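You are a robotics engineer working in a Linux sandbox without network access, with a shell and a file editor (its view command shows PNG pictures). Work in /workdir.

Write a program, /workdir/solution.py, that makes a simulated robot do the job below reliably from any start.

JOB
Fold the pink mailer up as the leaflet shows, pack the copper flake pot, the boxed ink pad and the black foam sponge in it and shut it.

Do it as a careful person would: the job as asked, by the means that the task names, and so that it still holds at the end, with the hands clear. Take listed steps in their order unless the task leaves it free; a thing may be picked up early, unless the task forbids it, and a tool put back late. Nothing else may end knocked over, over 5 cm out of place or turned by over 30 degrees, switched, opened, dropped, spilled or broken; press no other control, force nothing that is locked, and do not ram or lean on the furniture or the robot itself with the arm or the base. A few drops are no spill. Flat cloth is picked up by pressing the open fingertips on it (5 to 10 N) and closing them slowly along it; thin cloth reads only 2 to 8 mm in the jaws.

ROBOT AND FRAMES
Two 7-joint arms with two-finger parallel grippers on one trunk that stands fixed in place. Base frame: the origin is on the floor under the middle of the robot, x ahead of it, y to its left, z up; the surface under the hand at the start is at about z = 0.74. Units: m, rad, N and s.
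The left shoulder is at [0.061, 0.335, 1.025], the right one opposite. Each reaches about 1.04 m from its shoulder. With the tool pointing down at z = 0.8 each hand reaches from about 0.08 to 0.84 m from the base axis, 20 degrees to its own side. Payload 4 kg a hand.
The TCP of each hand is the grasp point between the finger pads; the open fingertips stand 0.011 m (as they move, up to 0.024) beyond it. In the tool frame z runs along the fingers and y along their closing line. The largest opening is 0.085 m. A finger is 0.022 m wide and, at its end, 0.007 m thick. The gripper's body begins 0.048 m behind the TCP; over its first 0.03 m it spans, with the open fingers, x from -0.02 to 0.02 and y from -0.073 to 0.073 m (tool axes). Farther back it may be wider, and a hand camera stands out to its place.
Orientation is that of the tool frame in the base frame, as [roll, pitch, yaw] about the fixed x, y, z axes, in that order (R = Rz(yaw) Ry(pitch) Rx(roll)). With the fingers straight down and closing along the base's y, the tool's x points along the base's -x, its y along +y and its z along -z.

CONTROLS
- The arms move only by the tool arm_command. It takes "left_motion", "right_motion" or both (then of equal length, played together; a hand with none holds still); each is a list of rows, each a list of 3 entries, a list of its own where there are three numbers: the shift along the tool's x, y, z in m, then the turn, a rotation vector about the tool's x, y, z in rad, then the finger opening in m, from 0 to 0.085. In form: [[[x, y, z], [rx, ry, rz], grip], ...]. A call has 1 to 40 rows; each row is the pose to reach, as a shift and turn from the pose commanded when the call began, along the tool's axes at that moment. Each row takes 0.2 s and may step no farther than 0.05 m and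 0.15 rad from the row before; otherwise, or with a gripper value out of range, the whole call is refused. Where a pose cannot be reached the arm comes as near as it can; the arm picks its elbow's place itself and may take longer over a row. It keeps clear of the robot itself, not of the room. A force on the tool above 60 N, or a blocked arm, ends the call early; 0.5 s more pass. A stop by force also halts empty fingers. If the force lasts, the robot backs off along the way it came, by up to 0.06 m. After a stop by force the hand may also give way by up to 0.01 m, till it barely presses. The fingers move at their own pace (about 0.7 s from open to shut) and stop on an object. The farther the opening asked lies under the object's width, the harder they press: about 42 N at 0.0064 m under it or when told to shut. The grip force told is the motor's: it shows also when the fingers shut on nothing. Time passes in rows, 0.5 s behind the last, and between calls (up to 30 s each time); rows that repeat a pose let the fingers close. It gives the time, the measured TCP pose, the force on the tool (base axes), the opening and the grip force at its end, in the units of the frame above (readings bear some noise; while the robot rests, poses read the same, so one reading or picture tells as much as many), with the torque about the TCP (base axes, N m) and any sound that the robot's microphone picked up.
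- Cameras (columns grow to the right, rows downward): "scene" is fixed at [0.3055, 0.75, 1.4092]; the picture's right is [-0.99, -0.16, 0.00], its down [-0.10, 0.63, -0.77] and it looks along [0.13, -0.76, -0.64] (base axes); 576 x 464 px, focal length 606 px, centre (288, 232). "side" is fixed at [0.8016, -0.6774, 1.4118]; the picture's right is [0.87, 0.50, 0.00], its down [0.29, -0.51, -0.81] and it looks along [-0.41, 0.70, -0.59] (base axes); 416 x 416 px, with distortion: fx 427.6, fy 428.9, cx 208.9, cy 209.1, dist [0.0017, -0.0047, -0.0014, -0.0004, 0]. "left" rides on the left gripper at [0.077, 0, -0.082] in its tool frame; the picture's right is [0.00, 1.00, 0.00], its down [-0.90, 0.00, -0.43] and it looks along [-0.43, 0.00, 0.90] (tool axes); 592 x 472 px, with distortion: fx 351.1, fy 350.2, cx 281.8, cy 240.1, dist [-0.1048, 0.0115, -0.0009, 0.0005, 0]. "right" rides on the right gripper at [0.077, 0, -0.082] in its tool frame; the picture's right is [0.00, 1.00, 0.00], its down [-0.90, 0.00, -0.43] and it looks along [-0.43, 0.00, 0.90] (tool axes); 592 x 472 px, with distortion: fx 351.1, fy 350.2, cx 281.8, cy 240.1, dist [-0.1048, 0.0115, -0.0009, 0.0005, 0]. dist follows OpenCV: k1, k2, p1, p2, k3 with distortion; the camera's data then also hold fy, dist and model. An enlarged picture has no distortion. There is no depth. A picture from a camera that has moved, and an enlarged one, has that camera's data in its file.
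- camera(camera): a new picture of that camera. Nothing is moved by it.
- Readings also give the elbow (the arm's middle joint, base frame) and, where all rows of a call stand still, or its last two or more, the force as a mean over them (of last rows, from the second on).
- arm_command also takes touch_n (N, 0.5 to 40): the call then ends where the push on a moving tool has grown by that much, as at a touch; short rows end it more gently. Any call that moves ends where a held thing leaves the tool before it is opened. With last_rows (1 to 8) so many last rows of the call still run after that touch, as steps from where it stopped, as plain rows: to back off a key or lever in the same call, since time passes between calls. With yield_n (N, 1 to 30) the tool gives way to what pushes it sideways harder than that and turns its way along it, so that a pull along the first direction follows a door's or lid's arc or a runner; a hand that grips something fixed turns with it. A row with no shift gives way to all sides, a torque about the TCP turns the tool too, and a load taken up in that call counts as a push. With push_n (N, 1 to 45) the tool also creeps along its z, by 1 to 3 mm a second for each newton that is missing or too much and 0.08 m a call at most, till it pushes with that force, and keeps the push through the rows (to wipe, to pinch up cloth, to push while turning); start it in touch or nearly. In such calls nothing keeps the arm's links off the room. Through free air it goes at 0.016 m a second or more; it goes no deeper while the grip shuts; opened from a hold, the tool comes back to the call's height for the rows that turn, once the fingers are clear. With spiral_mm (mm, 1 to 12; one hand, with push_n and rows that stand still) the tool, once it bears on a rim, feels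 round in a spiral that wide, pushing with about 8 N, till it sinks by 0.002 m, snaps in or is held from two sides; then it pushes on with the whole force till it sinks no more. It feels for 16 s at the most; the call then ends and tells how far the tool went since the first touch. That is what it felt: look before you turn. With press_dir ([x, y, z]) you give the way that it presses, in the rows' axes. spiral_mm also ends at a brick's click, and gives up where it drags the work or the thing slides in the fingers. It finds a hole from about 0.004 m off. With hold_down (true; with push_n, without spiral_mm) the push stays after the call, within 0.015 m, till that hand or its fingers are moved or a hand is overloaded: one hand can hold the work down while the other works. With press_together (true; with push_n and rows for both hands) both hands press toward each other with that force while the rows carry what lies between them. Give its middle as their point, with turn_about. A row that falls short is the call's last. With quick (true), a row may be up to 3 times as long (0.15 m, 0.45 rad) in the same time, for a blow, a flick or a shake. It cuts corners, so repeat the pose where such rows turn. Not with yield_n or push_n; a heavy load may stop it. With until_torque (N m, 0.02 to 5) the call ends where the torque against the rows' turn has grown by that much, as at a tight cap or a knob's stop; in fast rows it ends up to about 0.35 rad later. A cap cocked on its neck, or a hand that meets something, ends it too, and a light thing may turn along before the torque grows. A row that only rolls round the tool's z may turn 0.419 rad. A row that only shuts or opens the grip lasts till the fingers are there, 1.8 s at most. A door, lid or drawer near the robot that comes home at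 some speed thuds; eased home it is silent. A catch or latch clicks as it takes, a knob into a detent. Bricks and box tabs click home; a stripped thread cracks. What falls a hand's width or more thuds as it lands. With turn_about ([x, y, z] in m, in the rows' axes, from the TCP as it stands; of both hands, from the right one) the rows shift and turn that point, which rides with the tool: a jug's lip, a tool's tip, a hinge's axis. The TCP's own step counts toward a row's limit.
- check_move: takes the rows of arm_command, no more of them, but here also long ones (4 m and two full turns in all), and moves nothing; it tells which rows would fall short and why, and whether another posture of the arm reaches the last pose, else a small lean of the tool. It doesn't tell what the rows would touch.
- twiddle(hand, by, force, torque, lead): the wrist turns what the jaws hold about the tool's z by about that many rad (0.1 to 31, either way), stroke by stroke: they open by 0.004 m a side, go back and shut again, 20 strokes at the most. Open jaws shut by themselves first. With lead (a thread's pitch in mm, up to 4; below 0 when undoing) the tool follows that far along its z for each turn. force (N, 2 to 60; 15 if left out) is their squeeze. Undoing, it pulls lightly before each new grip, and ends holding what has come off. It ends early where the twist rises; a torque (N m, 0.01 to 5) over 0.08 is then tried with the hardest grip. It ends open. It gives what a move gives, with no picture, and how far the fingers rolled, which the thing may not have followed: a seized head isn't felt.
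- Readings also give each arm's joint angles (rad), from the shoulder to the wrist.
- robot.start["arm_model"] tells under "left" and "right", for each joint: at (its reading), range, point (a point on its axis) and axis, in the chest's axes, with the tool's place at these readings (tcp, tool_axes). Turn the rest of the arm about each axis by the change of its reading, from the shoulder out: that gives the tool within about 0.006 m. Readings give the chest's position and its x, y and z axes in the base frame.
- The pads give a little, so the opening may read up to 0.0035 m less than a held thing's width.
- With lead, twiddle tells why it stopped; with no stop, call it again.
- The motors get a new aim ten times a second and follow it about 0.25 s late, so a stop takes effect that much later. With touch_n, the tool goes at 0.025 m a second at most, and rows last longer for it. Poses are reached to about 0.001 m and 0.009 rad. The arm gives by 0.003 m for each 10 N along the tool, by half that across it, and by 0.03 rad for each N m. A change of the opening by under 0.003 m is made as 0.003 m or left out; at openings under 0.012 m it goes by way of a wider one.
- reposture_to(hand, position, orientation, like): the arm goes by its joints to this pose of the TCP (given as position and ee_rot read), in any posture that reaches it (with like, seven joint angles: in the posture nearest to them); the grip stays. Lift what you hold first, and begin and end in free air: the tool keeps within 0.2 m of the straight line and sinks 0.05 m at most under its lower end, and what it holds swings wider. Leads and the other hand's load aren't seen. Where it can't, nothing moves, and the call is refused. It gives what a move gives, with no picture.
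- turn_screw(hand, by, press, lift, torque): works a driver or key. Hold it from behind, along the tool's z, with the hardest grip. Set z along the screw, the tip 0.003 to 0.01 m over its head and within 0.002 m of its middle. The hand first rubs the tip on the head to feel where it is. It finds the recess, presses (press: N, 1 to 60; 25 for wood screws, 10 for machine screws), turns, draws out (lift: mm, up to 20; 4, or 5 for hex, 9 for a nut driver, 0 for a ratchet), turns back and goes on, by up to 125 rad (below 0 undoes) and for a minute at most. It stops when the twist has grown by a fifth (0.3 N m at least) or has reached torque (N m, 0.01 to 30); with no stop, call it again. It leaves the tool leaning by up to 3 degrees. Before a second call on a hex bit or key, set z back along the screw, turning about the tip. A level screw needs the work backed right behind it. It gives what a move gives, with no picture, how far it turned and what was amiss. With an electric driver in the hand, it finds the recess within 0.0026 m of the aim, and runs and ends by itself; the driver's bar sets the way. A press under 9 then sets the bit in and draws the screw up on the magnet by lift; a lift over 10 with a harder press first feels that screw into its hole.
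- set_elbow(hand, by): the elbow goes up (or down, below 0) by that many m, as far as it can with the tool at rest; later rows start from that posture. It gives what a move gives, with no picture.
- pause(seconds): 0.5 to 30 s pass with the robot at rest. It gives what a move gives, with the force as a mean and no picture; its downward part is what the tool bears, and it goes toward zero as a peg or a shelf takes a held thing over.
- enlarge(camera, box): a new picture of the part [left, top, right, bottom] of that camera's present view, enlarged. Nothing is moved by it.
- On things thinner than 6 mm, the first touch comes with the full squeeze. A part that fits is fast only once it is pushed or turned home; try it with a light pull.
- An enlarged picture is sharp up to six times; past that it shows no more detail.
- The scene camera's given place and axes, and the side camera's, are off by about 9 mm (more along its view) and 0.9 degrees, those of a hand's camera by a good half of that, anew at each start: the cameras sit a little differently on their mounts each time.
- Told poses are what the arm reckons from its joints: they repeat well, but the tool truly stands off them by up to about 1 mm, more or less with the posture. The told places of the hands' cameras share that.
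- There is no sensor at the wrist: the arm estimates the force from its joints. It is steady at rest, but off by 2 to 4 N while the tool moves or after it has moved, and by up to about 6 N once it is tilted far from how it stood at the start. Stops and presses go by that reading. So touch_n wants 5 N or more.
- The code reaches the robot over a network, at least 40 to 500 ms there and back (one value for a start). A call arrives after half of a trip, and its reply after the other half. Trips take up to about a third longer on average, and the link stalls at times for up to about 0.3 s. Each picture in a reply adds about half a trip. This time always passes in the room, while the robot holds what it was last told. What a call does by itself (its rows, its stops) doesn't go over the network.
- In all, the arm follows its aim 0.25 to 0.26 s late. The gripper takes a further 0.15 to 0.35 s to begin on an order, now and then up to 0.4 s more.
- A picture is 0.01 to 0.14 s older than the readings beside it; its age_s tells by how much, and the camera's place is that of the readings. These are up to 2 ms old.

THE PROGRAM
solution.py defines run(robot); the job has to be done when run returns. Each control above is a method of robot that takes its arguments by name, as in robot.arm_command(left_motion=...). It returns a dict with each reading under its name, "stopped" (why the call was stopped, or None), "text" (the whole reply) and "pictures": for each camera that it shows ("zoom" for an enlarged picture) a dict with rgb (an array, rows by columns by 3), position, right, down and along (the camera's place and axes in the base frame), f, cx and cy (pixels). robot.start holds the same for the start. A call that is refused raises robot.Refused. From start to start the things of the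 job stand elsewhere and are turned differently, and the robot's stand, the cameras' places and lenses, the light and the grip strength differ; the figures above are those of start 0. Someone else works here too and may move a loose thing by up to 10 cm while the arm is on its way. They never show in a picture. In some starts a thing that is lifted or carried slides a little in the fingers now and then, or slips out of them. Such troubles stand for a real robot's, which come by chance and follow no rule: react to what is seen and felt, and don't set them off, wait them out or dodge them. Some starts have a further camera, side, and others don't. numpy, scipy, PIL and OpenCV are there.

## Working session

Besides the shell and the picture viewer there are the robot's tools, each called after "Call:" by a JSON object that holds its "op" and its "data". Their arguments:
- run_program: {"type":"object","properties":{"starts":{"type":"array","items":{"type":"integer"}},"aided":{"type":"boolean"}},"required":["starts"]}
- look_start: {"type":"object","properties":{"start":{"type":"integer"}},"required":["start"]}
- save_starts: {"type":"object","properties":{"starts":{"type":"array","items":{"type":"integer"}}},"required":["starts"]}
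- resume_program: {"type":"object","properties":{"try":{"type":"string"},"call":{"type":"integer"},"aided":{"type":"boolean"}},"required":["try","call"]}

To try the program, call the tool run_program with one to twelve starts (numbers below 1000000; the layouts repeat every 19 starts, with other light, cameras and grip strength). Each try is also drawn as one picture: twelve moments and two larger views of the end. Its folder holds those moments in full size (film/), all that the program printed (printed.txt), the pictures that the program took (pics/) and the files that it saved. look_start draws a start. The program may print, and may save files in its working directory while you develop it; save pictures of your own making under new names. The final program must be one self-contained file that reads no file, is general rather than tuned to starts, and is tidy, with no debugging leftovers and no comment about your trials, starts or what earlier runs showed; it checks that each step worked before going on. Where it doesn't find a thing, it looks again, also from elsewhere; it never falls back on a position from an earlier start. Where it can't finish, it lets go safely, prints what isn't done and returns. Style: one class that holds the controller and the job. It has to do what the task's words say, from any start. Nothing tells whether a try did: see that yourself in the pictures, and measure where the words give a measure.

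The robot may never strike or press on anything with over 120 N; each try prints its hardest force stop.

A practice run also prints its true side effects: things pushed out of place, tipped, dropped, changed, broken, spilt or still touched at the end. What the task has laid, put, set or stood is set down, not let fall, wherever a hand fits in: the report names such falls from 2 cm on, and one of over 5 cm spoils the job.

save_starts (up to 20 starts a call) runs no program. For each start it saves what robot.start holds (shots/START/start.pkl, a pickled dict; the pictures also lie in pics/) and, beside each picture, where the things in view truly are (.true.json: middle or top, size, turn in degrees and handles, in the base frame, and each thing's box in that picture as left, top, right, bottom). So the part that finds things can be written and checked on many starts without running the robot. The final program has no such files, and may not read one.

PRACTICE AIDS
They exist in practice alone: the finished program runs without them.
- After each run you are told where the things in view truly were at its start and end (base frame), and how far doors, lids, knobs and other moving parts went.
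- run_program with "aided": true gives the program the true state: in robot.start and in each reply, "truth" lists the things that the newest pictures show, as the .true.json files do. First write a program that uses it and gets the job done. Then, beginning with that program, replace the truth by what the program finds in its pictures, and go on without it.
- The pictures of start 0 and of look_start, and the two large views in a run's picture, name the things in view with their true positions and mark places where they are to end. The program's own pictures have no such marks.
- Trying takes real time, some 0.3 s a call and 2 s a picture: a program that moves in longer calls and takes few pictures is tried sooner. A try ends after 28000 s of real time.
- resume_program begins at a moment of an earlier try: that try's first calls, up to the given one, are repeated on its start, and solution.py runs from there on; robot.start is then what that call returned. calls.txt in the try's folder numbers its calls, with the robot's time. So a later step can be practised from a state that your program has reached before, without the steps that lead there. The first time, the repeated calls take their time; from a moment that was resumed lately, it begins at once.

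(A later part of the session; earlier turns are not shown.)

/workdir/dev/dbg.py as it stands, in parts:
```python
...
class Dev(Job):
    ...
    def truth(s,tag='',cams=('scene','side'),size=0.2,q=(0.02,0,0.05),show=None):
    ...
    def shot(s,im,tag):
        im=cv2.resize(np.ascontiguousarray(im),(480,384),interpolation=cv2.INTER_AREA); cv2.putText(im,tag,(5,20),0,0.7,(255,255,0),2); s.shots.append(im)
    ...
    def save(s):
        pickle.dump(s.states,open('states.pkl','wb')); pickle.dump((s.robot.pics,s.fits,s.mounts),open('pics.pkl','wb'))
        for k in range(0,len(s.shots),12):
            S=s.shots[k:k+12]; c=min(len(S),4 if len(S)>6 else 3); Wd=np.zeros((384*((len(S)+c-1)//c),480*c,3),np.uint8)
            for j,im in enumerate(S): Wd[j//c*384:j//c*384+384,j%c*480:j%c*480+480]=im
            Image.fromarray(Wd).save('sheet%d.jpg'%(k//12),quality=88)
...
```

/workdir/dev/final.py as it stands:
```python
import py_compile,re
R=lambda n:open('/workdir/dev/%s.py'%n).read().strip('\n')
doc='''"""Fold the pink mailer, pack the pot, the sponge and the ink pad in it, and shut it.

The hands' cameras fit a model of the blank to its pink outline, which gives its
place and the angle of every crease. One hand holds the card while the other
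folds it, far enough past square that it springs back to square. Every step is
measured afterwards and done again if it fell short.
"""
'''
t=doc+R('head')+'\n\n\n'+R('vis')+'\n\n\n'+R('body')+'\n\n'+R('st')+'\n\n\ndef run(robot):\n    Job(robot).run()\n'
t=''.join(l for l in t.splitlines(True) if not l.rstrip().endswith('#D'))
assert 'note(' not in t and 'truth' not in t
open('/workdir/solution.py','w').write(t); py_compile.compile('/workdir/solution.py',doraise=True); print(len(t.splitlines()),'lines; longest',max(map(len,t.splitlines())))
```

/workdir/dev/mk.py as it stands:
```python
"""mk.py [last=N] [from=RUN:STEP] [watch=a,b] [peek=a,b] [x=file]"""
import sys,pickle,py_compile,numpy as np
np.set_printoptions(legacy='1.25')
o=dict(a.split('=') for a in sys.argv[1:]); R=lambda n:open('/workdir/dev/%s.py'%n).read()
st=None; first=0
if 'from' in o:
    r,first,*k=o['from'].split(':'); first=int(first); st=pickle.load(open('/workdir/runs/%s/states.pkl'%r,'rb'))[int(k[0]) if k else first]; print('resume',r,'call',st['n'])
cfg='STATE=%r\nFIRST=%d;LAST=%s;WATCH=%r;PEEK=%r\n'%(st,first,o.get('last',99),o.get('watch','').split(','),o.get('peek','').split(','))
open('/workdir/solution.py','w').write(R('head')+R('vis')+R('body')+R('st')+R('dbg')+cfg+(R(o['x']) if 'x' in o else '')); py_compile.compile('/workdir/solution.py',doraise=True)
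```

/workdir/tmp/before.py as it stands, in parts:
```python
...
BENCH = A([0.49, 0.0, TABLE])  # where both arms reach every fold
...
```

```bash
cd /workdir && cat dev/body.py; cat dev/dbg.py
```

```text
class Job:
    def __init__(self, robot):
        self.robot = robot
        self.reply = robot.start
        self.aim = {s: (*self.measured(s), float(np.clip(self.opening(s), 0, OPEN))) for s in HAND}
        self.mounts = {s: np.zeros(6) for s in HAND}
        self.origin, self.heading = BENCH, 0.0
        self.folds = {name: 0.0 for name in PANELS if name != "base"}
        self.overview = []
        self.goods = {}  # those on the table, as last seen
        self.clutter = []  # where other small things stand
        self.picked = None  # the hand that carries one, and the pose it was taken in
        self.packed = set()
        self.floor = np.zeros(FLOOR, np.float32)  # where the mailer's floor is taken
        self.clicks = 0
        self.troubles = (RuntimeError, robot.Refused)

    # ---- arms

    def measured(self, s):
        angles = self.reply[HAND[s] + "_ee_rot"]
        return A(self.reply[HAND[s] + "_position"]), Rotation.from_euler("xyz", angles).as_matrix()

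    def opening(self, s):
        return self.reply[HAND[s] + "_opening"]

    def force(self, s):
        return A(self.reply[HAND[s] + "_wrist_force"])

    @staticmethod
    def swing_and_spin(s, turn):
        """Split an orientation into its lean and a spin within the wrist's range."""
        axis = np.cross([0, 0, -1.0], turn[:, 2])
        size = np.linalg.norm(axis)
        swing = axis * (np.arctan2(size, -turn[2, 2]) / size if size > 1e-9 else 0)
        flat = cv2.Rodrigues(swing)[0].T @ turn @ DOWN
        spin = np.degrees(np.arctan2(flat[1, 0], flat[0, 0]))
        return swing, s * ((s * spin + 45) % 360 - 45)

    def rows(self, s, stops, step, pace):
        """Poses from the present aim through the stops, at most step and pace apart."""
        poses, last = [], self.aim[s]
        for stop in stops:
            (swing0, spin0), (swing1, spin1) = (self.swing_and_spin(s, p[1]) for p in (last, stop))
            angle = np.linalg.norm(swing1 - swing0) + np.radians(abs(spin1 - spin0))
            count = int(max(np.linalg.norm(stop[0] - last[0]) / step, angle / pace)) + 1
            for k in np.arange(1, count + 1) / count:
                turn = cv2.Rodrigues(swing0 + k * (swing1 - swing0))[0] @ rot("z", spin0 + k * (spin1 - spin0)) @ DOWN
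                poses.append((last[0] + k * (stop[0] - last[0]), turn, stop[2]))
            last = stop
        return poses

    def motions(self, paths):
        """Each hand's poses as the rows of a command."""
        def row(aim, place, turn, grip):
            shift, twist = aim[1].T @ (place - aim[0]), Rotation.from_matrix(aim[1].T @ turn).as_rotvec()
            return [shift.tolist(), twist.tolist(), float(grip)]

        return {HAND[s] + "_motion": [row(self.aim[s], *pose) for pose in path] for s, path in paths.items()}

    def reaches(self, stops):
        """Whether the hands could go through their stops, one hand after the other."""
        paths = {s: self.rows(s, own, 0.25, 0.7) for s, own in stops.items()}
        length, waited = sum(map(len, paths.values())), 0
        for s, path in paths.items():
            paths[s] = ([self.aim[s]] * waited + path + path[-1:] * length)[:length]
            waited += len(path)
        try:
            return "short" not in self.robot.check_move(**self.motions(paths))["text"]
        except self.robot.Refused:
            return False

    def move(self, stops, step=0.04, pace=0.12, carrying=False, **options):
        """Lead each hand through its stops. Tells whether it got there without the touch asked for.

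        Card that slides off the fingers reads as a lost load, which ends a move only when carrying.
        """
        hitches = 0
        while stops:
            paths = {s: self.rows(s, own, step, pace) for s, own in stops.items()}
            length, before = min(40, max(map(len, paths.values()))), dict(self.aim)
            parts = {s: (path + path[-1:] * length)[:length] for s, path in paths.items()}
            self.reply = self.robot.arm_command(**self.motions(parts), **options)
            self.aim.update({s: part[-1] for s, part in parts.items()})
            text = self.reply["text"]
            self.clicks += sum(line.count("click") for line in text.splitlines() if line.startswith("heard"))
            hitch = re.search(r"(?:stopped in|out of reach.*?) row (\d+).*", text)
            if not hitch and not self.reply["stopped"]:
                stops = {s: path[length:] for s, path in paths.items() if path[length:]}
                continue
            row, reason = (int(hitch[1]), hitch[0]) if hitch else (length, str(self.reply["stopped"]))
            for s in HAND if self.reply["stopped"] else paths:
                grip = paths[s][min(row, len(paths[s])) - 1][2] if s in paths else before[s][2]
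                self.aim[s] = (*self.measured(s), grip)
            slid, short = "held thing" in reason, re.search(r"short by ([\d.]+) m", reason)
            hitches += 1
            if "touch_n" in options and not slid and not short:
                return False
            if slid and carrying:
                self.picked = None
            if hitches > 8 or not (slid and not carrying or short and float(short[1]) < 0.02):
                raise RuntimeError(reason)
            stops = {s: paths[s][min(row, len(paths[s])) - slid:] if s in paths else [before[s]] * slid for s in HAND}
            stops = {s: own for s, own in stops.items() if own}
        return True

    def go(self, s, *stops, **options):
        return self.move({s: stops}, **options)

    def grip(self, s, grip):
        self.go(s, *[(*self.aim[s][:2], grip)] * 4)

    def let_go(self, s, grip=0.04, distance=0.06):
        self.grip(s, grip)
        self.go(s, self.drawn_back(self.aim[s], distance))

    def parked(self, s):
        return A([0.42, s * 0.36, 1.02]), tool(s, 90), self.aim[s][2]

    def way_out(self, s):
        """Stops that take a hand straight up, then out to its own side."""
        return [self.raised(self.aim[s], max(0.0, 1.0 - self.aim[s][0][2])), self.parked(s)]

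    def park(self, *sides):
        self.move({s: self.way_out(s) for s in sides})

    def settle_arms(self):
        """Give both arms the posture from which the wrists have most room."""
        for s in HAND:
            place, turn, _ = self.parked(s)
            self.reply = self.robot.reposture_to(
                hand=HAND[s], position=place.tolist(), orientation=Rotation.from_matrix(turn).as_euler("xyz").tolist(),
                like=[0.0, 0.25, 0.0, 1.6, 0.0, 1.3, 1.5])
            self.aim[s] = self.parked(s)

    def back_off(self):
        """Set down what is carried, let go of the card and clear both hands."""
        if self.picked:
            (s, pose), self.picked = self.picked, None
            with suppress(*self.troubles):
                lifted = self.raised(self.aim[s], max(0.0, 0.87 - self.aim[s][0][2]))
                self.go(s, lifted, self.raised(pose, 0.1), step=0.02)
                self.set_down(s, pose, 0.03)
        for s in HAND:
            with suppress(*self.troubles):
                if self.aim[s][0][2] < 0.98:
                    self.let_go(s, float(np.clip(self.opening(s) + 0.012, 0.025, OPEN)), 0.08)
        for s in HAND:
            with suppress(*self.troubles):
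                self.park(s)
        self.settle_arms()

    def bear_down(self, s, newtons):
        """Lower a hand that is in touch until it presses with about that force."""
        for _ in range(4):
            missing = newtons - np.linalg.norm(self.force(s))
            if missing < 3:
                break
            self.go(s, self.raised(self.aim[s], -min(missing / 2800, 0.012)), step=0.006)

    def ease_off(self, s):
        """Take the load off a pressing hand, then lift it and set it upright."""
        pose = (*self.measured(s), self.aim[s][2])
        self.go(s, self.raised(pose, 0.005), self.raised(pose, 0.02), step=0.01)
        self.go(s, self.raised(pose, 0.04), self.upright_over(s, pose, 0.14))

    # ---- poses, given in the mailer's frame

    @property
    def axes(self):
        return rot("z", self.heading)

    def at(self, tip, turn, grip, offset=(0, 0, 0)):
        """The pose that puts the middle of the fingertips (plus offset, in tool axes) at tip."""
        turn = self.axes @ turn
        return self.origin + self.axes @ A(tip, float) - turn @ (A(offset) + [0, 0, finger_length(grip)]), turn, grip

    def against(self, point, way, turn, grip):
        """The pose in which the fingertips, pushing along way, just reach point."""
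        way = A(way, float)
        return self.at(A(point) - way * finger_reach(turn, grip, way), turn, grip)

    def behind(self, panel, uv, folds, turn):
        """The shut fingertips on the outer face of a panel, at its flat coordinates uv."""
        frame, shift = panel_frame(panel, folds)
        return self.against(frame @ [*uv, 0] + shift, frame[:, 2], turn, 0.0)

    def astride(self, s, panel, uv, folds, slant, grip, gap=0.0):
        """The fingertips either side of a wall at uv, come from its free edge and slant degrees from side s."""
        axis = PANELS[panel][2]
        frame, shift = panel_frame(panel, folds)
        z = -np.cos(np.radians(slant)) * np.cross([0, 0, 1.0], axis) - np.sin(np.radians(slant)) * A([0, s, 0])
        y = A([0, 0, -s * axis[1]])
        tip = frame @ (A([*uv, CARD / 2]) - gap * z) + shift
        return *self.at(tip, frame @ np.c_[np.cross(y, z), y, z], 0.0)[:2], grip

    def rolled(self, pose, s, degrees, v=0.145):
        """A pose tipped toward side s, round a line on the table that far from the mailer's middle."""
        turn = self.axes @ rot("x", -s * degrees) @ self.axes.T
        pivot = self.origin + self.axes @ [0, s * v, 0]
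        return pivot + turn @ (pose[0] - pivot), turn @ pose[1], pose[2]

    @staticmethod
    def raised(pose, height):
        return pose[0] + [0, 0, height], pose[1], pose[2]

    def upright_over(self, s, pose, height):
        return pose[0] + [0, 0, height], rot("z", self.swing_and_spin(s, pose[1])[1]) @ DOWN, pose[2]

    @staticmethod
    def drawn_back(pose, distance):
        return pose[0] - distance * pose[1][:, 2], pose[1], pose[2]

    # ---- looking

    @staticmethod
    def viewpoint(target, turn, distance):
        """The pose from which the hand's camera sees target that far off, clear of the fingers."""
        return A(target) - turn @ (A([0.077, 0, -0.082]) + distance * A([-0.22, 0, 0.975])), turn, 0.0

    def photograph(self, poses, via=False):
        """Views from these poses of the hands, which may go by way of their parking places."""
        self.move({s: self.way_out(s) * via + [pose, pose] for s, pose in poses.items()})
        views = [dict(read_picture(self.robot.camera(camera=HAND[s])["pictures"][HAND[s]]), side=s) for s in poses]
        return [remounted(view, self.mounts[view["side"]]) for view in views]

    def overlook(self, x, y=0.22, distance=0.5):
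        lean = np.interp(x, [0.37, 0.65], [8, -16])
        return self.photograph({s: self.viewpoint([x, s * y, TABLE], tool(s, 0, back=lean), distance) for s in HAND})

    def measure_blank(self, rows):
        """Find the flat blank, and learn from its outline how the hands' cameras sit on their mounts."""
        self.settle_arms()
        views = [view for x in rows for view in self.overlook(x)]
        x, y, heading = search_mailer(views, BENCH[:2], {}, range(-180, 180, 5))
        middle = A([x, y, TABLE]) + rot("z", heading) @ [0.05, 0, 0]
        self.park(LEFT, RIGHT)
        for s in HAND:
            for yaw in (0, 90, 180):
                views += self.photograph({s: self.viewpoint(middle, tool(s, yaw, out=15, back=-8), 0.36)})
            self.park(s)

        def scene(values):
            corners = mailer_corners(*values[:3], {})
            return [(remounted(view, values[3:9] if view["side"] == LEFT else values[9:]), corners) for view in views]

        spreads = A([0.02, 0.02, 5] + ([0.005] * 3 + [0.01] * 3) * 2)
        values, met = fit_outline(scene, [x, y, heading] + [0] * 12, spreads, (24, 14, 8, 5, 4))
        self.note("survey", met, values)  #D
        if met < 0.8:
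            raise RuntimeError("its outline does not fit")
        self.origin, self.heading = A([*values[:2], TABLE]), (values[2] + 180) % 360 - 180
        self.mounts = {LEFT: values[3:9], RIGHT: values[9:]}
        self.overview = [view for view, _ in scene(values)[:4]]

    def survey(self):
        for rows in ((0.37, 0.57), (0.43, 0.63), (0.32, 0.5)):
            try:
                return self.measure_blank(rows)
            except self.troubles as trouble:
                print(f"While looking for the flat blank: {trouble}")
        raise RuntimeError("the flat blank was not found")

    def fit_mailer(self, views, place, folds):
        """The share of the outline met, and the place and folds that meet it best, starting from those given."""
        def scene(values):
            corners = mailer_corners(*values[:3], dict(zip(folds, values[3:])))
            return [(view, corners) for view in views]

        spreads = A([0.015, 0.015, 5] + [2 if abs(angle) < 4 else 6 for angle in folds.values()])
        values, met = fit_outline(scene, [*place, *folds.values()], spreads, (24, 14, 8, 5, 4))
        return met, values

    def locate(self, expected=(), sides=tuple(HAND)):
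        """Measure the mailer's place and folds; expected names those that should have changed."""
        wanted = {**self.folds, **dict(expected)}
        guesses = [{name: fold + share * (wanted[name] - fold) for name, fold in self.folds.items()}
                   for share in ((1, 0, 0.5) if expected else (1,))]
        for lean, distance in ((38, 0.42), (24, 0.5), (50, 0.45)):
            corners = mailer_corners(*self.origin[:2], self.heading, guesses[0])
            middle = (corners.min(0) + corners.max(0)) / 2
            middle[2], back = TABLE + 0.03, np.interp(middle[0], [0.53, 0.7], [0, -20])
            poses = {s: self.viewpoint(middle, tool(s, 90, lean, back), distance) for s in sides}
            views = self.photograph(poses, via=True)
            fits = []
            for folds in guesses:
                if not fits or fits[0][0] < 0.95:
                    fits.append(self.fit_mailer(views, (*self.origin[:2], self.heading), folds))
            if max(fit[0] for fit in fits) < 0.75:
                headings = self.heading + np.arange(-60, 61, 6)
                fits += [self.fit_mailer(views, search_mailer(views, self.origin[:2], folds, headings), folds)
                         for folds in guesses[:2]]
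            met, values = max(fits, key=lambda fit: fit[0] + 0.04 * (fit is fits[0]))
            folds = dict(zip(self.folds, values[3:]))
            others = better_folds(views, values[:3], folds) if len(views) > 1 else folds
            if others != folds:
                met, values = max((met, values), self.fit_mailer(views, values[:3], others), key=lambda fit: fit[0])
            self.note("locate", met, values, views)  #D
            if met > 0.65:
                self.origin, self.heading = A([*values[:2], TABLE]), (values[2] + 180) % 360 - 180
                self.folds = dict(zip(self.folds, values[3:]))
                self.park(*sides)
                return
        raise RuntimeError("the mailer was not recognised")

    def is_stray(self, thing):
        """Whether a thing lies outside the mailer, where no other is known to."""
        known = self.clutter + [good["middle"] for good in self.goods.values()]
        inside = all(np.abs((thing["middle"] - self.origin[:2]) @ self.axes[:2, :2]) < [0.06, 0.095])
        return not inside and all(np.linalg.norm(thing["middle"] - place) > 0.03 for place in known)

    def look_closer(self, place, kind=None):
        """The thing nearest to a place, seen from just above it, or None.

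        A thing that has tumbled may look like another kind, so a stray one stands in if a wider look shows no better.
        """
        for look, distance in enumerate((0.24, 0.4, 0.24, 0.24)):
            s = LEFT if place[1] > 0 else RIGHT
            if self.aim[-s][0][2] < 1.0 or s * self.aim[-s][0][1] > -0.3:
                self.park(-s)
            view, = self.photograph({s: self.viewpoint([*place, TABLE + 0.015], tool(s, 90, out=5), distance)})
            strays = list(filter(self.is_stray, find_things(view)))
            things = [thing for thing in strays if kind in (None, thing["kind"])]
            if look and not things:
                things = [dict(thing, kind=kind) for thing in strays]
            thing = min(things, key=lambda thing: np.linalg.norm(thing["middle"] - place), default=None)
            self.note("thing", thing, view)  #D
            if thing is None or np.linalg.norm(thing["middle"] - place) > 0.14:
                if distance > 0.3:
                    break
            elif distance < 0.3 and np.linalg.norm(thing["middle"] - place) < 0.025:
                self.goods[thing["kind"]] = thing
                return thing
            else:
                place = thing["middle"]
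        return None

    def find_goods(self, kinds, views=()):
        """Search the table, in the views given and then in new ones, until these goods are found."""
        closer = [(x, y, 0.38) for x, y in ((0.3, 0.3), (0.5, 0.3), (0.65, 0.3), (0.4, 0.5), (0.6, 0.5))]
        for row in (None, (0.37,), (0.57,), *closer):
            if row:
                self.park(LEFT, RIGHT)
                views = self.overlook(*row)
            tried, things = [], [thing for view in views for thing in find_things(view)]
            for thing in sorted(things, key=lambda thing: thing["middle"][0]):
                place = thing["middle"]
                near = np.hypot(place[0], abs(place[1]) - 0.2) < 0.75
                if near and self.is_stray(thing) and all(np.linalg.norm(place - other) > 0.035 for other in tried):
                    tried.append(place)
                    self.look_closer(place, kinds[0] if len(kinds) == 1 else None)
                if set(kinds) <= set(self.goods):
                    return
        raise RuntimeError("not found: " + ", ".join(set(kinds) - set(self.goods)))

import pickle,time
from PIL import Image
SHORT={'front wall':'F','back wall':'B','lid':'lid','tuck flap':'tuck','left lid wing':'Lw','right lid wing':'Rw','left front ear':'Lfe','right front ear':'Rfe','left back ear':'Lbe','right back ear':'Rbe','left outer wall':'Lo','left wall top':'Lt','left inner wall':'Li','right outer wall':'Ro','right wall top':'Rt','right inner wall':'Ri'}
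KEY={'F':'front','B':'back','lid':'lid','tuck':'tuck'}
for _S,_s in(('L',1),('R',-1)):
    for _a,_b in(('w','wing'),('fe','front ear'),('be','back ear'),('o','outer'),('t','top'),('i','inner')): KEY[_S+_a]=(_b,_s)
YEK={v:k for k,v in KEY.items()}
QUIET=('side88','side180','ear','back','picked','set','deep')
def f3(v,k=1000,d=0): return '['+' '.join('%.*f'%(d,x*k) for x in v)+']'
class _R:
    def __init__(s,r): s._r=r; s.start=r.start; s.Refused=r.Refused; s.n=0; s.T={}; s.fresh={}; s.pics=[]; s.loud=False
    def __getattr__(s,k):
        f=getattr(s._r,k)
        def g(**kw):
            r=f(**kw); s.n+=1
            t={t['name']:t for t in r.get('truth') or []}
            if k=='camera':
                s.T.update(t); s.fresh.update(t)
                if kw['camera'] in('left','right'): p=dict(r['pictures'][kw['camera']]); p['rgb']=cv2.imencode('.png',np.ascontiguousarray(p['rgb']))[1]; s.pics.append((s.n,kw['camera'],p,t))
            elif k!='enlarge': s.fresh={}
            for l in r['text'].split('\n')*(k!='check_move' or s.loud):
                if any(w in l for w in('sound','heard','click','thud','micro','out of reach','short','keeps clear','stopped')): print('   >>',s.n,l[:130].replace('; the commanded pose is now the measured one',''))
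            return r
        return g
class Dev(Job):
    def __init__(s,robot,n0=0):
        r=_R(robot); r.n=n0
        if 'left_position' not in r.start: r.start=r.pause(seconds=0.5)
        Job.__init__(s,r); s.shots=[]; s.cams={}; s.states={}; s.watch=(); s.peek=(); s.fits=[]; s.k=max(FIRST,1)-1
    def steps(s): return list(Job.steps(s))[max(FIRST,1)-1:LAST]
    def survey(s):
        if not FIRST: Job.survey(s)
    def angles(s): return {SHORT[k[12:]]:t['now'] for k,t in s.robot.fresh.items() if 'now' in t and k[12:] in SHORT}
    def truth(s,tag='',cams=('scene','side'),size=0.2,q=(0.02,0,0.05),show=None):
        for cam in cams:
            try: c=s.robot.camera(camera=cam)['pictures'][cam]
            except s.robot.Refused: continue
            if cam==show:
                d=s.origin+s.axes@A(q)-c['position']; z=d@c['along']; x=c['cx']+c['f']*(d@c['right'])/z; y=c['cy']+c['f']*(d@c['down'])/z; w=c['f']*size/z
                H,Wd=c['rgb'].shape[:2]
                im=s.robot.enlarge(camera=cam,box=[int(max(0,x-w)),int(max(0,y-w*.8)),int(min(Wd,x+w)),int(min(H,y+w*.8))])['pictures']['zoom']['rgb']
                s.shot(im,tag)
        m=s.robot.fresh.get('pink mailer')
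        print('  #%d'%s.robot.n,tag,' '.join('%s=%.0f'%kv for kv in sorted(s.angles().items()) if abs(kv[1])>1.5),(f3(s.axes.T@(A(m['centre'])-s.origin)),round((m['yaw']+270-s.heading)%360-180),m['tilt']) if m else '')
    def shot(s,im,tag):
        im=cv2.resize(np.ascontiguousarray(im),(480,384),interpolation=cv2.INTER_AREA); cv2.putText(im,tag,(5,20),0,0.7,(255,255,0),2); s.shots.append(im)
    def where(s,h):
        p,R=s.measured(h); return s.axes.T@(p+R@A([0,0,finger_length(s.aim[h][2])])-s.origin)
    def rep(s,tag,*hs):
        print('  ',tag,'#%d'%s.robot.n,*['%s%s e%s F%s g%.1f'%(HAND[k][0],f3(s.where(k)),f3(s.axes.T@(s.measured(k)[0]-s.aim[k][0])),f3(s.axes.T@s.force(k),1),s.opening(k)*1000) for k in hs or HAND])
    def note(s,tag,*a):
        if tag in('survey','locate'):
            met,v=a[:2]; m=s.robot.fresh.get('pink mailer') or s.robot.T.get('pink mailer'); an=s.angles(); o=''
            if m: o='err%s %.1f'%(f3(v[:2]-m['centre'][:2],d=1),(v[2]-m['yaw']+90)%360-180)
            if tag=='locate':
                o+=' '+' '.join('%s=%.0f%s'%(YEK[k],x,'/%.0f'%an[YEK[k]] if abs(an.get(YEK[k],x)-x)>1.5 else '' if YEK[k] in an or not m else '?') for k,x in zip(s.folds,v[3:]) if abs(x-s.folds[k])>3 or abs(an.get(YEK[k],x)-x)>4)
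                s.fits.append((s.robot.n,v,s.folds,met))
            print('  ',tag,'#%d met %.2f at%s %.0f'%(s.robot.n,met,f3(v[:2]),v[2]),o)
        elif tag=='thing':
            t=a[0]
            if not t: print('   thing none')
            else:
                T=s.robot.fresh.get(t['kind']); e=T and t['middle']-T['centre'][:2]
                if T is None or np.abs(e).max()>0.0035: print('   thing',t['kind'][:5],f3(t['middle']),f3([t['width'],t['length']]),T and f3(e))
        elif tag=='step': s.k+=1; s.states[s.k]=s.state(); print('%d %s #%d t=%.0f'%(s.k,a[0],s.robot.n,s.reply['clock']))
        elif tag=='again': s.truth('again',show='scene')
        elif tag=='abort': s.truth('abort',show='side'); s.truth('abort',cams=('scene',),show='scene')
        elif tag=='plan': print('   plan #%d'%s.robot.n,*a)
        elif tag=='contents':
            print('   contents',a[1].sum(),*[(k[:5],f3(s.axes.T@(A(t['centre'])-s.origin))) for k,t in s.robot.fresh.items() if k in GOODS])
        else:
            if tag not in QUIET: s.rep(tag,*a)
            if tag in s.watch: s.truth(tag,show='side')
            elif tag in s.peek: s.truth(tag)
    def bear_down(s,h,n):
        Job.bear_down(s,h,n)
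        if n!=42 and n!=38: print('   (%d:%.0f)'%(n,np.linalg.norm(s.force(h))),end='')
    def state(s): return dict(n=s.robot.n,packed=s.packed.copy(),floor=np.argwhere(s.floor[::5,::5]).tolist(),origin=list(s.origin),heading=float(s.heading),folds={k:float(v) for k,v in s.folds.items()},mounts={k:list(map(float,v)) for k,v in s.mounts.items()},
        goods={k:dict(t,middle=list(map(float,t['middle']))) for k,t in s.goods.items()},aim={h:(p.tolist(),R.tolist(),float(g)) for h,(p,R,g) in s.aim.items()})
    def load(s,d):
        s.packed=d.get('packed',set())
        for i,j in d.get('floor',[]): s.floor[5*i:5*i+5,5*j:5*j+5]=1
        s.origin=A(d['origin']); s.heading=d['heading']; s.folds=d['folds']; s.mounts={k:A(v) for k,v in d['mounts'].items()}
        s.goods={k:dict(t,middle=A(t['middle'])) for k,t in d['goods'].items()}; s.aim={h:(A(p),A(R),g) for h,(p,R,g) in d['aim'].items()}
    def save(s):
        pickle.dump(s.states,open('states.pkl','wb')); pickle.dump((s.robot.pics,s.fits,s.mounts),open('pics.pkl','wb'))
        for k in range(0,len(s.shots),12):
            S=s.shots[k:k+12]; c=min(len(S),4 if len(S)>6 else 3); Wd=np.zeros((384*((len(S)+c-1)//c),480*c,3),np.uint8)
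            for j,im in enumerate(S): Wd[j//c*384:j//c*384+384,j%c*480:j%c*480+480]=im
            Image.fromarray(Wd).save('sheet%d.jpg'%(k//12),quality=88)
def run(robot):
    import sys; out=sys.stdout; sys.stdout=open('log.txt','w',buffering=1)
    b=Dev(robot,STATE['n'] if STATE else 0); b.watch=WATCH; b.peek=PEEK
    if STATE: b.load(STATE)
    try: b.run(); b.states[b.k+1]=b.state()
    finally:
        b.save(); sys.stdout.close(); sys.stdout=out; L=open('log.txt').read().split('\n'); print(sum('again' in l for l in L),'again;',L[-2][:70])
```

```bash
cd /workdir && cat dev/head.py; sed -n 262,498p runs/085_start82113/calls.txt | cut -c1-130
```

```text
import re
from contextlib import suppress
from functools import partial
from itertools import product

import cv2
import numpy as np
from scipy.optimize import least_squares
from scipy.spatial.transform import Rotation

A = np.array
DOWN = np.diag([-1.0, 1.0, -1.0])
LEFT, RIGHT = 1, -1
HAND = {LEFT: "left", RIGHT: "right"}
OPEN = 0.085
CARD = 0.003
TABLE = 0.74
BENCH = A([0.49, 0.0, TABLE])  # where both arms reach every fold
POT, INK_PAD, SPONGE = "copper flake pot", "boxed ink pad", "black foam sponge"
# kind -> its place in the mailer, its length and width, the lean that keeps the hand off the open lid
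GOODS = {POT: ((0.027, 0.024), 0.037, 0.037, 15),
         SPONGE: ((0.024, -0.031), 0.05, 0.024, 15),
         INK_PAD: ((-0.024, 0.012), 0.035, 0.035, 0)}
FLOOR = (110, 170)  # the mailer's floor, in millimetres


def rot(axis, degrees):
    return Rotation.from_euler(axis, degrees, degrees=True).as_matrix()


def blank_panels():
    """The mailer's panels: name -> (parent, hinge point, hinge axis, outline).

    Coordinates are those of the flat blank: u runs from the middle of the base
    toward the lid, v to the left. A positive turn about the axis folds inward.
    """
    def oblong(u0, u1, v0, v1):
        return [(u0, v0), (u1, v0), (u1, v1), (u0, v1)]

    tuck = [(229.5, 77.5), (270, 77.5), (282, 71), (286.5, 59)]
    panels = {
        "base": (None, (0, 0), (0, 1), oblong(-56.5, 56.5, -93.5, 93.5)),
        "front": ("base", (-56.5, 0), (0, 1), oblong(-120, -56.5, -90, 90)),
        "back": ("base", (56.5, 0), (0, -1), oblong(56.5, 120, -90, 90)),
        "lid": ("back", (120, 0), (0, -1), oblong(120, 229.5, -82, 82)),
        "tuck": ("lid", (229.5, 0), (0, -1), tuck + [(u, -v) for u, v in tuck[::-1]]),
    }
    ear = [(117.5, 90), (115.5, 119), (102, 142.5), (63, 142.5), (60, 139), (60, 90)]
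    wing = [(123, 82), (126, 94), (132, 105), (141, 117), (152, 127), (168, 136.5),
            (204, 136.5), (223, 82)]
    for s in HAND:
        for name, parent, hinge, outline in (
                ("front ear", "front", 90, [(-u, v) for u, v in ear]),
                ("back ear", "back", 90, ear),
                ("outer", "base", 93.5, oblong(-58, 58, 93.5, 156.5)),
                ("top", ("outer", s), 156.5, oblong(-54, 54, 156.5, 163.5)),
                ("inner", ("top", s), 163.5, [(-54, 163.5), (54, 163.5), (51.5, 224), (-51.5, 224)]),
                ("wing", "lid", 82, wing)):
            panels[name, s] = (parent, (0, s * hinge), (s, 0), [(u, s * v) for u, v in outline])
    return {name: (parent, A([*point, 1.5]) / 1000, A([*axis, 0.0]), A(outline) / 1000)
            for name, (parent, point, axis, outline) in panels.items()}


PANELS = blank_panels()


def panel_frame(name, folds):
    """Turn and shift that carry a panel from the flat blank to its folded place."""
    parent, point, axis, _ = PANELS[name]
    if parent is None:
        return np.eye(3), np.zeros(3)
    turn, shift = panel_frame(parent, folds)
    own = cv2.Rodrigues(axis * np.radians(folds.get(name, 0.0)))[0]
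    return turn @ own, shift + turn @ (point - own @ point)


def tool(s, yaw, out=0.0, back=0.0):
    """Fingers down, spun by yaw, the hand leaning to side s and toward the lid."""
    return rot("x", -s * out) @ rot("y", back) @ rot("z", s * yaw) @ DOWN


def finger_length(grip):
    """How far the fingertips stand beyond the TCP."""
    return float(np.interp(grip, [0, 0.02, 0.04, 0.055, 0.07, 0.085],
                           [0.024, 0.024, 0.0224, 0.0199, 0.016, 0.0108]))


def finger_reach(turn, grip, way):
    """How far the fingertips' foremost corner stands out from their middle along way."""
    x, y, z = turn.T @ way
    return 0.011 * abs(x) + max((grip / 2 + 0.004) * abs(y), (grip / 2 + 0.0067) * abs(y) - 0.001 * z)


262 555.8 s camera
263 556.0 s camera
264 558.6 s arm_command
265 559.7 s reposture_to
266 562.9 s reposture_to
267 566.9 s arm_command
268 569.4 s arm_command
269 570.9 s arm_command
270 571.7 s arm_command
271 576.8 s arm_command
272 578.0 s arm_command
273 579.3 s arm_command
274 582.9 s arm_command
275 584.6 s arm_command
276 589.2 s arm_command
277 592.6 s arm_command
278 594.9 s arm_command
279 596.4 s arm_command
280 598.2 s arm_command
281 599.1 s arm_command
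282 599.9 s arm_command
283 602.2 s arm_command
284 603.0 s arm_command
285 603.9 s arm_command
286 606.2 s arm_command
287 607.0 s arm_command
288 609.3 s arm_command
289 610.9 s arm_command
290 612.5 s arm_command
291 613.4 s arm_command
292 615.6 s arm_command
293 621.1 s arm_command
294 622.5 s arm_command
295 624.8 s arm_command
296 626.0 s arm_command
297 628.0 s arm_command
298 629.3 s arm_command
299 636.2 s arm_command
300 636.3 s camera
301 636.5 s camera
302 638.9 s arm_command
303 639.9 s reposture_to
304 641.1 s reposture_to
305 645.6 s arm_command
306 648.6 s arm_command
307 650.6 s arm_command
308 651.6 s arm_command
309 656.8 s arm_command
310 658.0 s arm_command
311 659.3 s arm_command
312 663.0 s arm_command
313 664.6 s arm_command
314 669.3 s arm_command
315 672.6 s arm_command
316 674.9 s arm_command
317 677.2 s arm_command
318 679.0 s arm_command
319 679.9 s arm_command
320 680.8 s arm_command
321 681.6 s arm_command
322 683.9 s arm_command
323 684.7 s arm_command
324 685.5 s arm_command
325 686.4 s arm_command
326 688.6 s arm_command
327 689.5 s arm_command
328 690.3 s arm_command
329 692.6 s arm_command
330 693.5 s arm_command
331 695.7 s arm_command
332 698.0 s arm_command
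333 700.2 s arm_command
334 701.7 s arm_command
335 703.2 s arm_command
336 706.3 s arm_command
337 707.9 s arm_command
338 712.7 s arm_command
339 715.4 s arm_command
340 721.0 s arm_command
341 723.0 s arm_command
342 724.5 s arm_command
343 725.9 s arm_command
344 727.6 s arm_command
345 728.6 s arm_command
346 729.5 s arm_command
347 731.7 s arm_command
348 732.6 s arm_command
349 734.3 s arm_command
350 736.5 s arm_command
351 737.4 s arm_command
352 739.8 s arm_command
353 740.6 s arm_command
354 742.9 s arm_command
355 745.1 s arm_command
356 746.0 s arm_command
357 748.2 s arm_command
358 749.7 s arm_command
359 751.7 s arm_command
360 753.8 s arm_command
361 755.0 s arm_command
362 759.8 s arm_command
363 762.5 s arm_command
364 768.0 s arm_command
365 770.2 s arm_command
366 771.6 s arm_command
367 773.1 s arm_command
368 775.3 s arm_command
369 776.3 s arm_command
370 777.2 s arm_command
371 778.0 s arm_command
372 780.3 s arm_command
373 781.1 s arm_command
374 783.4 s arm_command
375 784.2 s arm_command
376 786.5 s arm_command
377 787.3 s arm_command
378 789.6 s arm_command
379 791.8 s arm_command
380 792.6 s arm_command
381 794.9 s arm_command
382 796.4 s arm_command
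383 797.8 s arm_command
384 799.9 s arm_command
385 801.1 s arm_command
386 805.9 s arm_command
387 808.5 s arm_command
388 814.0 s arm_command
389 816.2 s arm_command
390 817.7 s arm_command
391 819.1 s arm_command
392 821.7 s arm_command
393 822.8 s arm_command
394 823.6 s arm_command
395 824.5 s arm_command
396 826.8 s arm_command
397 827.7 s arm_command
398 828.5 s arm_command
399 830.8 s arm_command
400 831.6 s arm_command
401 833.9 s arm_command
402 834.7 s arm_command
403 836.9 s arm_command
404 839.2 s arm_command
405 841.4 s arm_command
406 842.9 s arm_command
407 844.9 s arm_command
408 846.1 s arm_command
409 848.2 s arm_command
410 849.4 s arm_command
411 856.3 s arm_command
412 856.5 s camera
413 856.7 s camera
414 859.6 s arm_command
415 860.8 s reposture_to
416 863.9 s reposture_to
417 868.1 s arm_command
418 871.1 s arm_command
419 873.2 s arm_command
420 874.0 s arm_command
421 879.9 s arm_command
422 882.7 s arm_command
423 884.4 s arm_command
424 889.8 s arm_command
425 890.6 s arm_command
426 893.7 s arm_command
427 896.4 s arm_command
428 898.8 s arm_command
429 900.6 s arm_command
430 901.7 s arm_command
431 902.5 s arm_command
432 908.0 s arm_command
433 909.2 s arm_command
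434 911.3 s arm_command
435 912.5 s arm_command
436 914.5 s arm_command
437 915.9 s arm_command
438 922.7 s arm_command
439 922.8 s camera
440 923.1 s camera
441 926.0 s arm_command
442 927.7 s reposture_to
443 928.6 s reposture_to
444 932.2 s arm_command
445 934.5 s arm_command
446 936.6 s arm_command
447 937.5 s arm_command
448 943.5 s arm_command
449 946.6 s arm_command
450 948.4 s arm_command
451 953.0 s arm_command
452 955.9 s arm_command
453 957.8 s arm_command
454 959.3 s arm_command
455 961.1 s arm_command
456 962.6 s arm_command
457 963.5 s arm_command
458 964.3 s arm_command
459 969.8 s arm_command
460 971.8 s arm_command
461 974.6 s arm_command
462 976.4 s arm_command
463 978.4 s arm_command
464 979.7 s arm_command
465 987.1 s arm_command
466 987.3 s camera
467 987.5 s camera
468 990.3 s arm_command
469 992.4 s reposture_to
470 993.3 s reposture_to
471 997.5 s arm_command
472 1000.5 s arm_command
473 1002.5 s arm_command
474 1003.4 s arm_command
475 1008.9 s arm_command
476 1011.8 s arm_command
477 1013.4 s arm_command
478 1018.1 s arm_command
479 1021.6 s arm_command
480 1024.0 s arm_command
481 1025.4 s arm_command
482 1027.3 s arm_command
483 1028.3 s arm_command
484 1029.2 s arm_command
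485 1034.6 s arm_command
486 1035.9 s arm_command
487 1037.9 s arm_command
488 1039.1 s arm_command
489 1041.3 s arm_command
490 1042.7 s arm_command
491 1049.6 s arm_command
492 1049.8 s camera
493 1050.0 s camera
494 1052.8 s arm_command
495 1053.9 s arm_command
496 1055.0 s arm_command
497 1056.0 s reposture_to
498 1057.0 s reposture_to
```

```bash
cd /workdir && python3 - <<'E'
from PIL import Image,ImageDraw
d='runs/085_start82113/pics/'
ns=['346_left','347_right','463_left','464_right','492_left','493_right','520_left','521_right']
im=Image.new('RGB',(592*4,472*2))
for i,n in enumerate(ns):
    a=Image.open(d+n+'.png').convert('RGB'); ImageDraw.Draw(a).text((5,5),n,fill='yellow'); im.paste(a,((i//2)*592,(i%2)*472))
im=im.resize((1776,708)); im.save('tmp/f82113.png')
E
```

```text
(no output)
```

View /workdir/tmp/f82113.png

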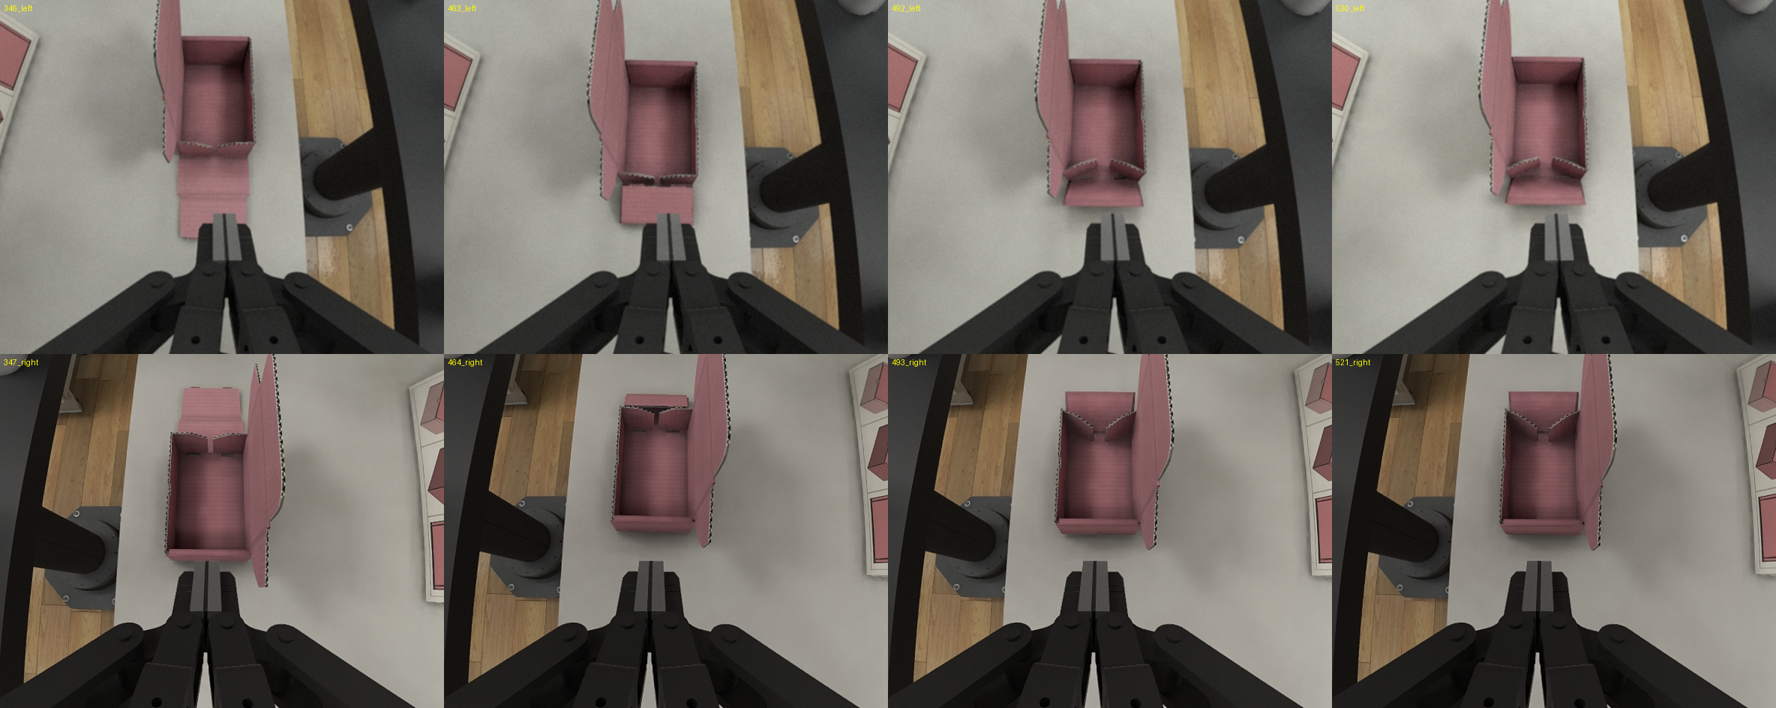

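```bash
cd /workdir && python3 dev/mk.py last=11 peek=seat,prop,side88,side180
```

```text
(no output)
```

Call:
{"op": "run_program", "data": {"starts": [82113], "aided": true}}

```text
start 82113: the program ran to its end; ended at 611 s after 300 calls; force stops 0; side effects: none; picture: runs/086_start82113/film.png
truly, at the start (base frame, m): pink mailer middle [0.566, 0.035, 0.741], turned -29.0 degrees; copper flake pot middle [0.468, 0.332, 0.756], turned -164.0 degrees; pink mailer inside top [0.568, 0.039, 0.743], turned -29.0 degrees; boxed ink pad middle [0.493, -0.274, 0.751], turned -66.0 degrees; black foam sponge middle [0.595, -0.34, 0.749]; pink mailer left back ear middle [0.508, 0.167, 0.741], turned to 0.0 degrees (shut 90.0, open 0.0); pink mailer left lid wing middle [0.56, 0.239, 0.741], turned to 0.0 degrees (shut 90.0, open 0.0); pink mailer left outer wall middle [0.457, 0.097, 0.741], turned to -0.0 degrees (shut 90.0, open 0.0); pink mailer left wall top middle [0.427, 0.114, 0.741], turned to 0.0 degrees (shut 90.0, open 0.0); pink mailer back wall middle [0.609, 0.112, 0.741], turned to -0.0 degrees (shut 90.0, open 0.0); pink mailer left inner wall middle [0.397, 0.131, 0.741], turned to 0.0 degrees (shut 90.0, open 0.0); pink mailer lid middle [0.652, 0.187, 0.741], turned to -0.0 degrees (shut 90.0, open 0.0); pink mailer left front ear middle [0.423, 0.017, 0.741], turned to -0.0 degrees (shut 90.0, open 0.0); pink mailer tuck flap middle [0.692, 0.259, 0.741], turned to -0.0 degrees (shut 90.0, open 0.0); pink mailer front wall middle [0.523, -0.041, 0.741], turned to 0.0 degrees (shut 90.0, open 0.0); pink mailer right back ear middle [0.709, 0.054, 0.741], turned to 0.0 degrees (shut 90.0, open 0.0)
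truly, at the end (base frame, m): pink mailer middle [0.496, -0.002, 0.741], turned -90.0 degrees; copper flake pot middle [0.46, 0.44, 0.756], turned -163.0 degrees; pink mailer inside top [0.5, -0.002, 0.743], turned -90.0 degrees; boxed ink pad middle [0.48, -0.441, 0.751], turned -66.0 degrees; black foam sponge middle [0.599, -0.443, 0.749]; pink mailer right lid wing middle [0.551, -0.107, 0.86], turned to -0.9 degrees (shut 90.0, open 0.0); pink mailer left lid wing middle [0.551, 0.103, 0.86], turned to -0.6 degrees (shut 90.0, open 0.0); pink mailer right wall top middle [0.495, -0.092, 0.804], turned to 93.6 degrees (shut 90.0, open 0.0); pink mailer left wall top middle [0.496, 0.088, 0.804], turned to 93.2 degrees (shut 90.0, open 0.0); pink mailer right front ear middle [0.463, -0.092, 0.772], turned to 89.5 degrees (shut 90.0, open 0.0); pink mailer right outer wall middle [0.495, -0.095, 0.773], turned to 89.6 degrees (shut 90.0, open 0.0); pink mailer left outer wall middle [0.496, 0.092, 0.773], turned to 89.6 degrees (shut 90.0, open 0.0); pink mailer right inner wall middle [0.495, -0.088, 0.773], turned to 85.7 degrees (shut 90.0, open 0.0); pink mailer left inner wall middle [0.496, 0.084, 0.773], turned to 86.1 degrees (shut 90.0, open 0.0); pink mailer right back ear middle [0.526, -0.092, 0.771], turned to 89.5 degrees (shut 90.0, open 0.0); pink mailer tuck flap middle [0.55, -0.002, 0.942], turned to 0.0 degrees (shut 90.0, open 0.0)
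truly, parts that move: pink mailer left back ear turns from 90 (shut) to 0 (open) degrees: 0 at the start, -1.3 to 172 on the way, 89.5 at the end; pink mailer left lid wing turns from 90 (shut) to 0 (open) degrees: 0 at the start, -2.1 to 0.8 on the way, -0.6 at the end; pink mailer left outer wall turns from 90 (shut) to 0 (open) degrees: -0 at the start, -0.2 to 90.4 on the way, 89.6 at the end; pink mailer left wall top turns from 90 (shut) to 0 (open) degrees: 0 at the start, 0 to 98.9 on the way, 93.2 at the end; pink mailer back wall turns from 90 (shut) to 0 (open) degrees: -0 at the start, -0.2 to 136.7 on the way, 90.7 at the end; pink mailer left inner wall turns from 90 (shut) to 0 (open) degrees: 0 at the start, 0 to 107.9 on the way, 86.1 at the end; pink mailer lid turns from 90 (shut) to 0 (open) degrees: -0 at the start, -3.9 to 6.3 on the way, -0.1 at the end; pink mailer left front ear turns from 90 (shut) to 0 (open) degrees: -0 at the start, -34.1 to 172 on the way, 89.5 at the end
0 again; The mailer is folded, packed and shut.
```

```bash
cd /workdir && python3 dev/final.py; cat runs/086_start82113/log.txt | cut -c1-220
```

```text
1202 lines; longest 120
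   survey #23 met 0.95 at[565 36] 60 err[-1.0 0.9] -0.5
1 clear room round the blank #23 t=50
   locate #82 met 0.98 at[564 36] 61 err[-1.6 1.1] -0.5 
2 raise the front wall #83 t=138
   plan #86 -1 -0.035 0
   preload #93 r[-121 -38 0] e[-9 -3 2] F[-16 1 8] g0.0
   locate #97 met 0.86 at[569 40] 62 err[-2.6 0.8] -0.5 F=17
   pushed #100 r[-31 -35 46] e[-0 -0 1] F[-5 0 0] g0.0
   >> 102 stopped in row 5 (left hand): the held thing left the tool
   locate #107 met 0.98 at[571 39] 62 err[-1.7 0.5] -0.2 F=64/60
3 turn the blank square #108 t=199
   plan #111 1 0.03 0
   locate #119 met 0.98 at[459 -2] -0 err[-1.2 0.8] -0.1 
4 crease the front wall #120 t=225
   plan #123 1 0.035 0
   pushed #129 l[-11 36 26] e[-4 1 14] F[-12 4 33] g0.0
   locate #135 met 0.97 at[461 -1] -0 err[-1.2 0.6] -0.3 F=81? Lfe=-28 Rfe=-27
5 raise the back wall #136 t=258
   locate #162 met 0.95 at[489 1] 0 err[-1.4 0.8] 0.1 B=65? Rfe=-23
6 fold the left front ear #163 t=316
   locate #176 met 0.96 at[490 -0] 0 err[-1.5 1.0] 0.2 B=61? Lfe=91/89
7 fold the right front ear #177 t=348
   locate #190 met 0.96 at[488 1] 0 err[-1.6 1.0] 0.1 Lfe=93/89 Rfe=91/88
8 fold the left back ear #191 t=383
   locate #205 met 0.94 at[489 -1] -2 err[-1.4 1.6] 0.3 B=66? Lfe=94/88 Lbe=93/88
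9 fold the right back ear #206 t=422
   locate #220 met 0.95 at[488 1] 1 err[-1.1 1.2] 0.2 Lfe=95/88 Lbe=94/88 Rfe=93/88 Rbe=91/88
10 roll the right side wall #221 t=463
  #233 side88 F=77 Lbe=88 Rbe=104 Rfe=110 Ri=13 Ro=94 Rt=16 ('[0 0 2]', 0, 0)
  #237 side180 B=86 F=77 Rbe=90 Rfe=94 Ri=90 Ro=90 Rt=55 lid=5 ('[-2 -1 2]', 0, 0)
   (37:34)   (44:43)   (50:48)   >> 250 heard: click, click
   >> 251 stopped in row 1 (right hand): the held thing left the tool
   (55:53)   (55:53)   seat #254 r[29 -89 12] e[3 1 25] F[-7 -7 48] g10.4
  #256 seat B=91 F=88 Lw=-2 Rbe=90 Rfe=90 Ri=86 Ro=90 Rt=95 ('[12 0 2]', 2, 0)
   locate #264 met 0.95 at[492 -0] -0 err[-1.6 0.7] -0.5 F=91? B=91? Lfe=95/88 Ro=89 Rt=89/94 Ri=91/86
11 roll the left side wall #265 t=546
  #277 side88 F=88 Lbe=90 Lfe=90 Li=9 Lo=90 Lt=32 Rt=94 lid=-4 ('[9 -9 12]', 1, 11)
  #281 side180 F=88 Lbe=90 Lfe=90 Li=45 Lo=90 Lt=99 Rt=94 ('[4 -1 2]', 0, 0)
   >> 285 heard: click, click
   (37:36)   seat #289 l[27 88 12] e[1 -2 17] F[-3 0 34] g9.7
  #291 seat B=91 Lbe=90 Lfe=90 Li=86 Lo=90 Lt=94 Rt=94 ('[7 -2 2]', -1, 0)
   locate #299 met 0.97 at[495 -1] -1 err[-0.8 1.0] -0.7 Lo=90 Lt=89/93 Li=91/86 Rt=89/94 Ri=91/86
The mailer is folded, packed and shut.
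```

```bash
cd /workdir && cat > dev/x15.py <<'E'
def run(robot):
    b=Dev(robot,0); b.origin=BENCH; b.heading=0.0
    b.rep('now')
    b.truth('now',cams=('scene',),show='scene',size=0.11,q=(0,0.08,0.05))
    b.truth('now',cams=('side','left','right'),show='side',size=0.11,q=(0,0.08,0.05))
    b.shot(b.robot.camera(camera='left')['pictures']['left']['rgb'],'left')
    b.save()
E
python3 dev/mk.py x=x15
```

```text
(no output)
```

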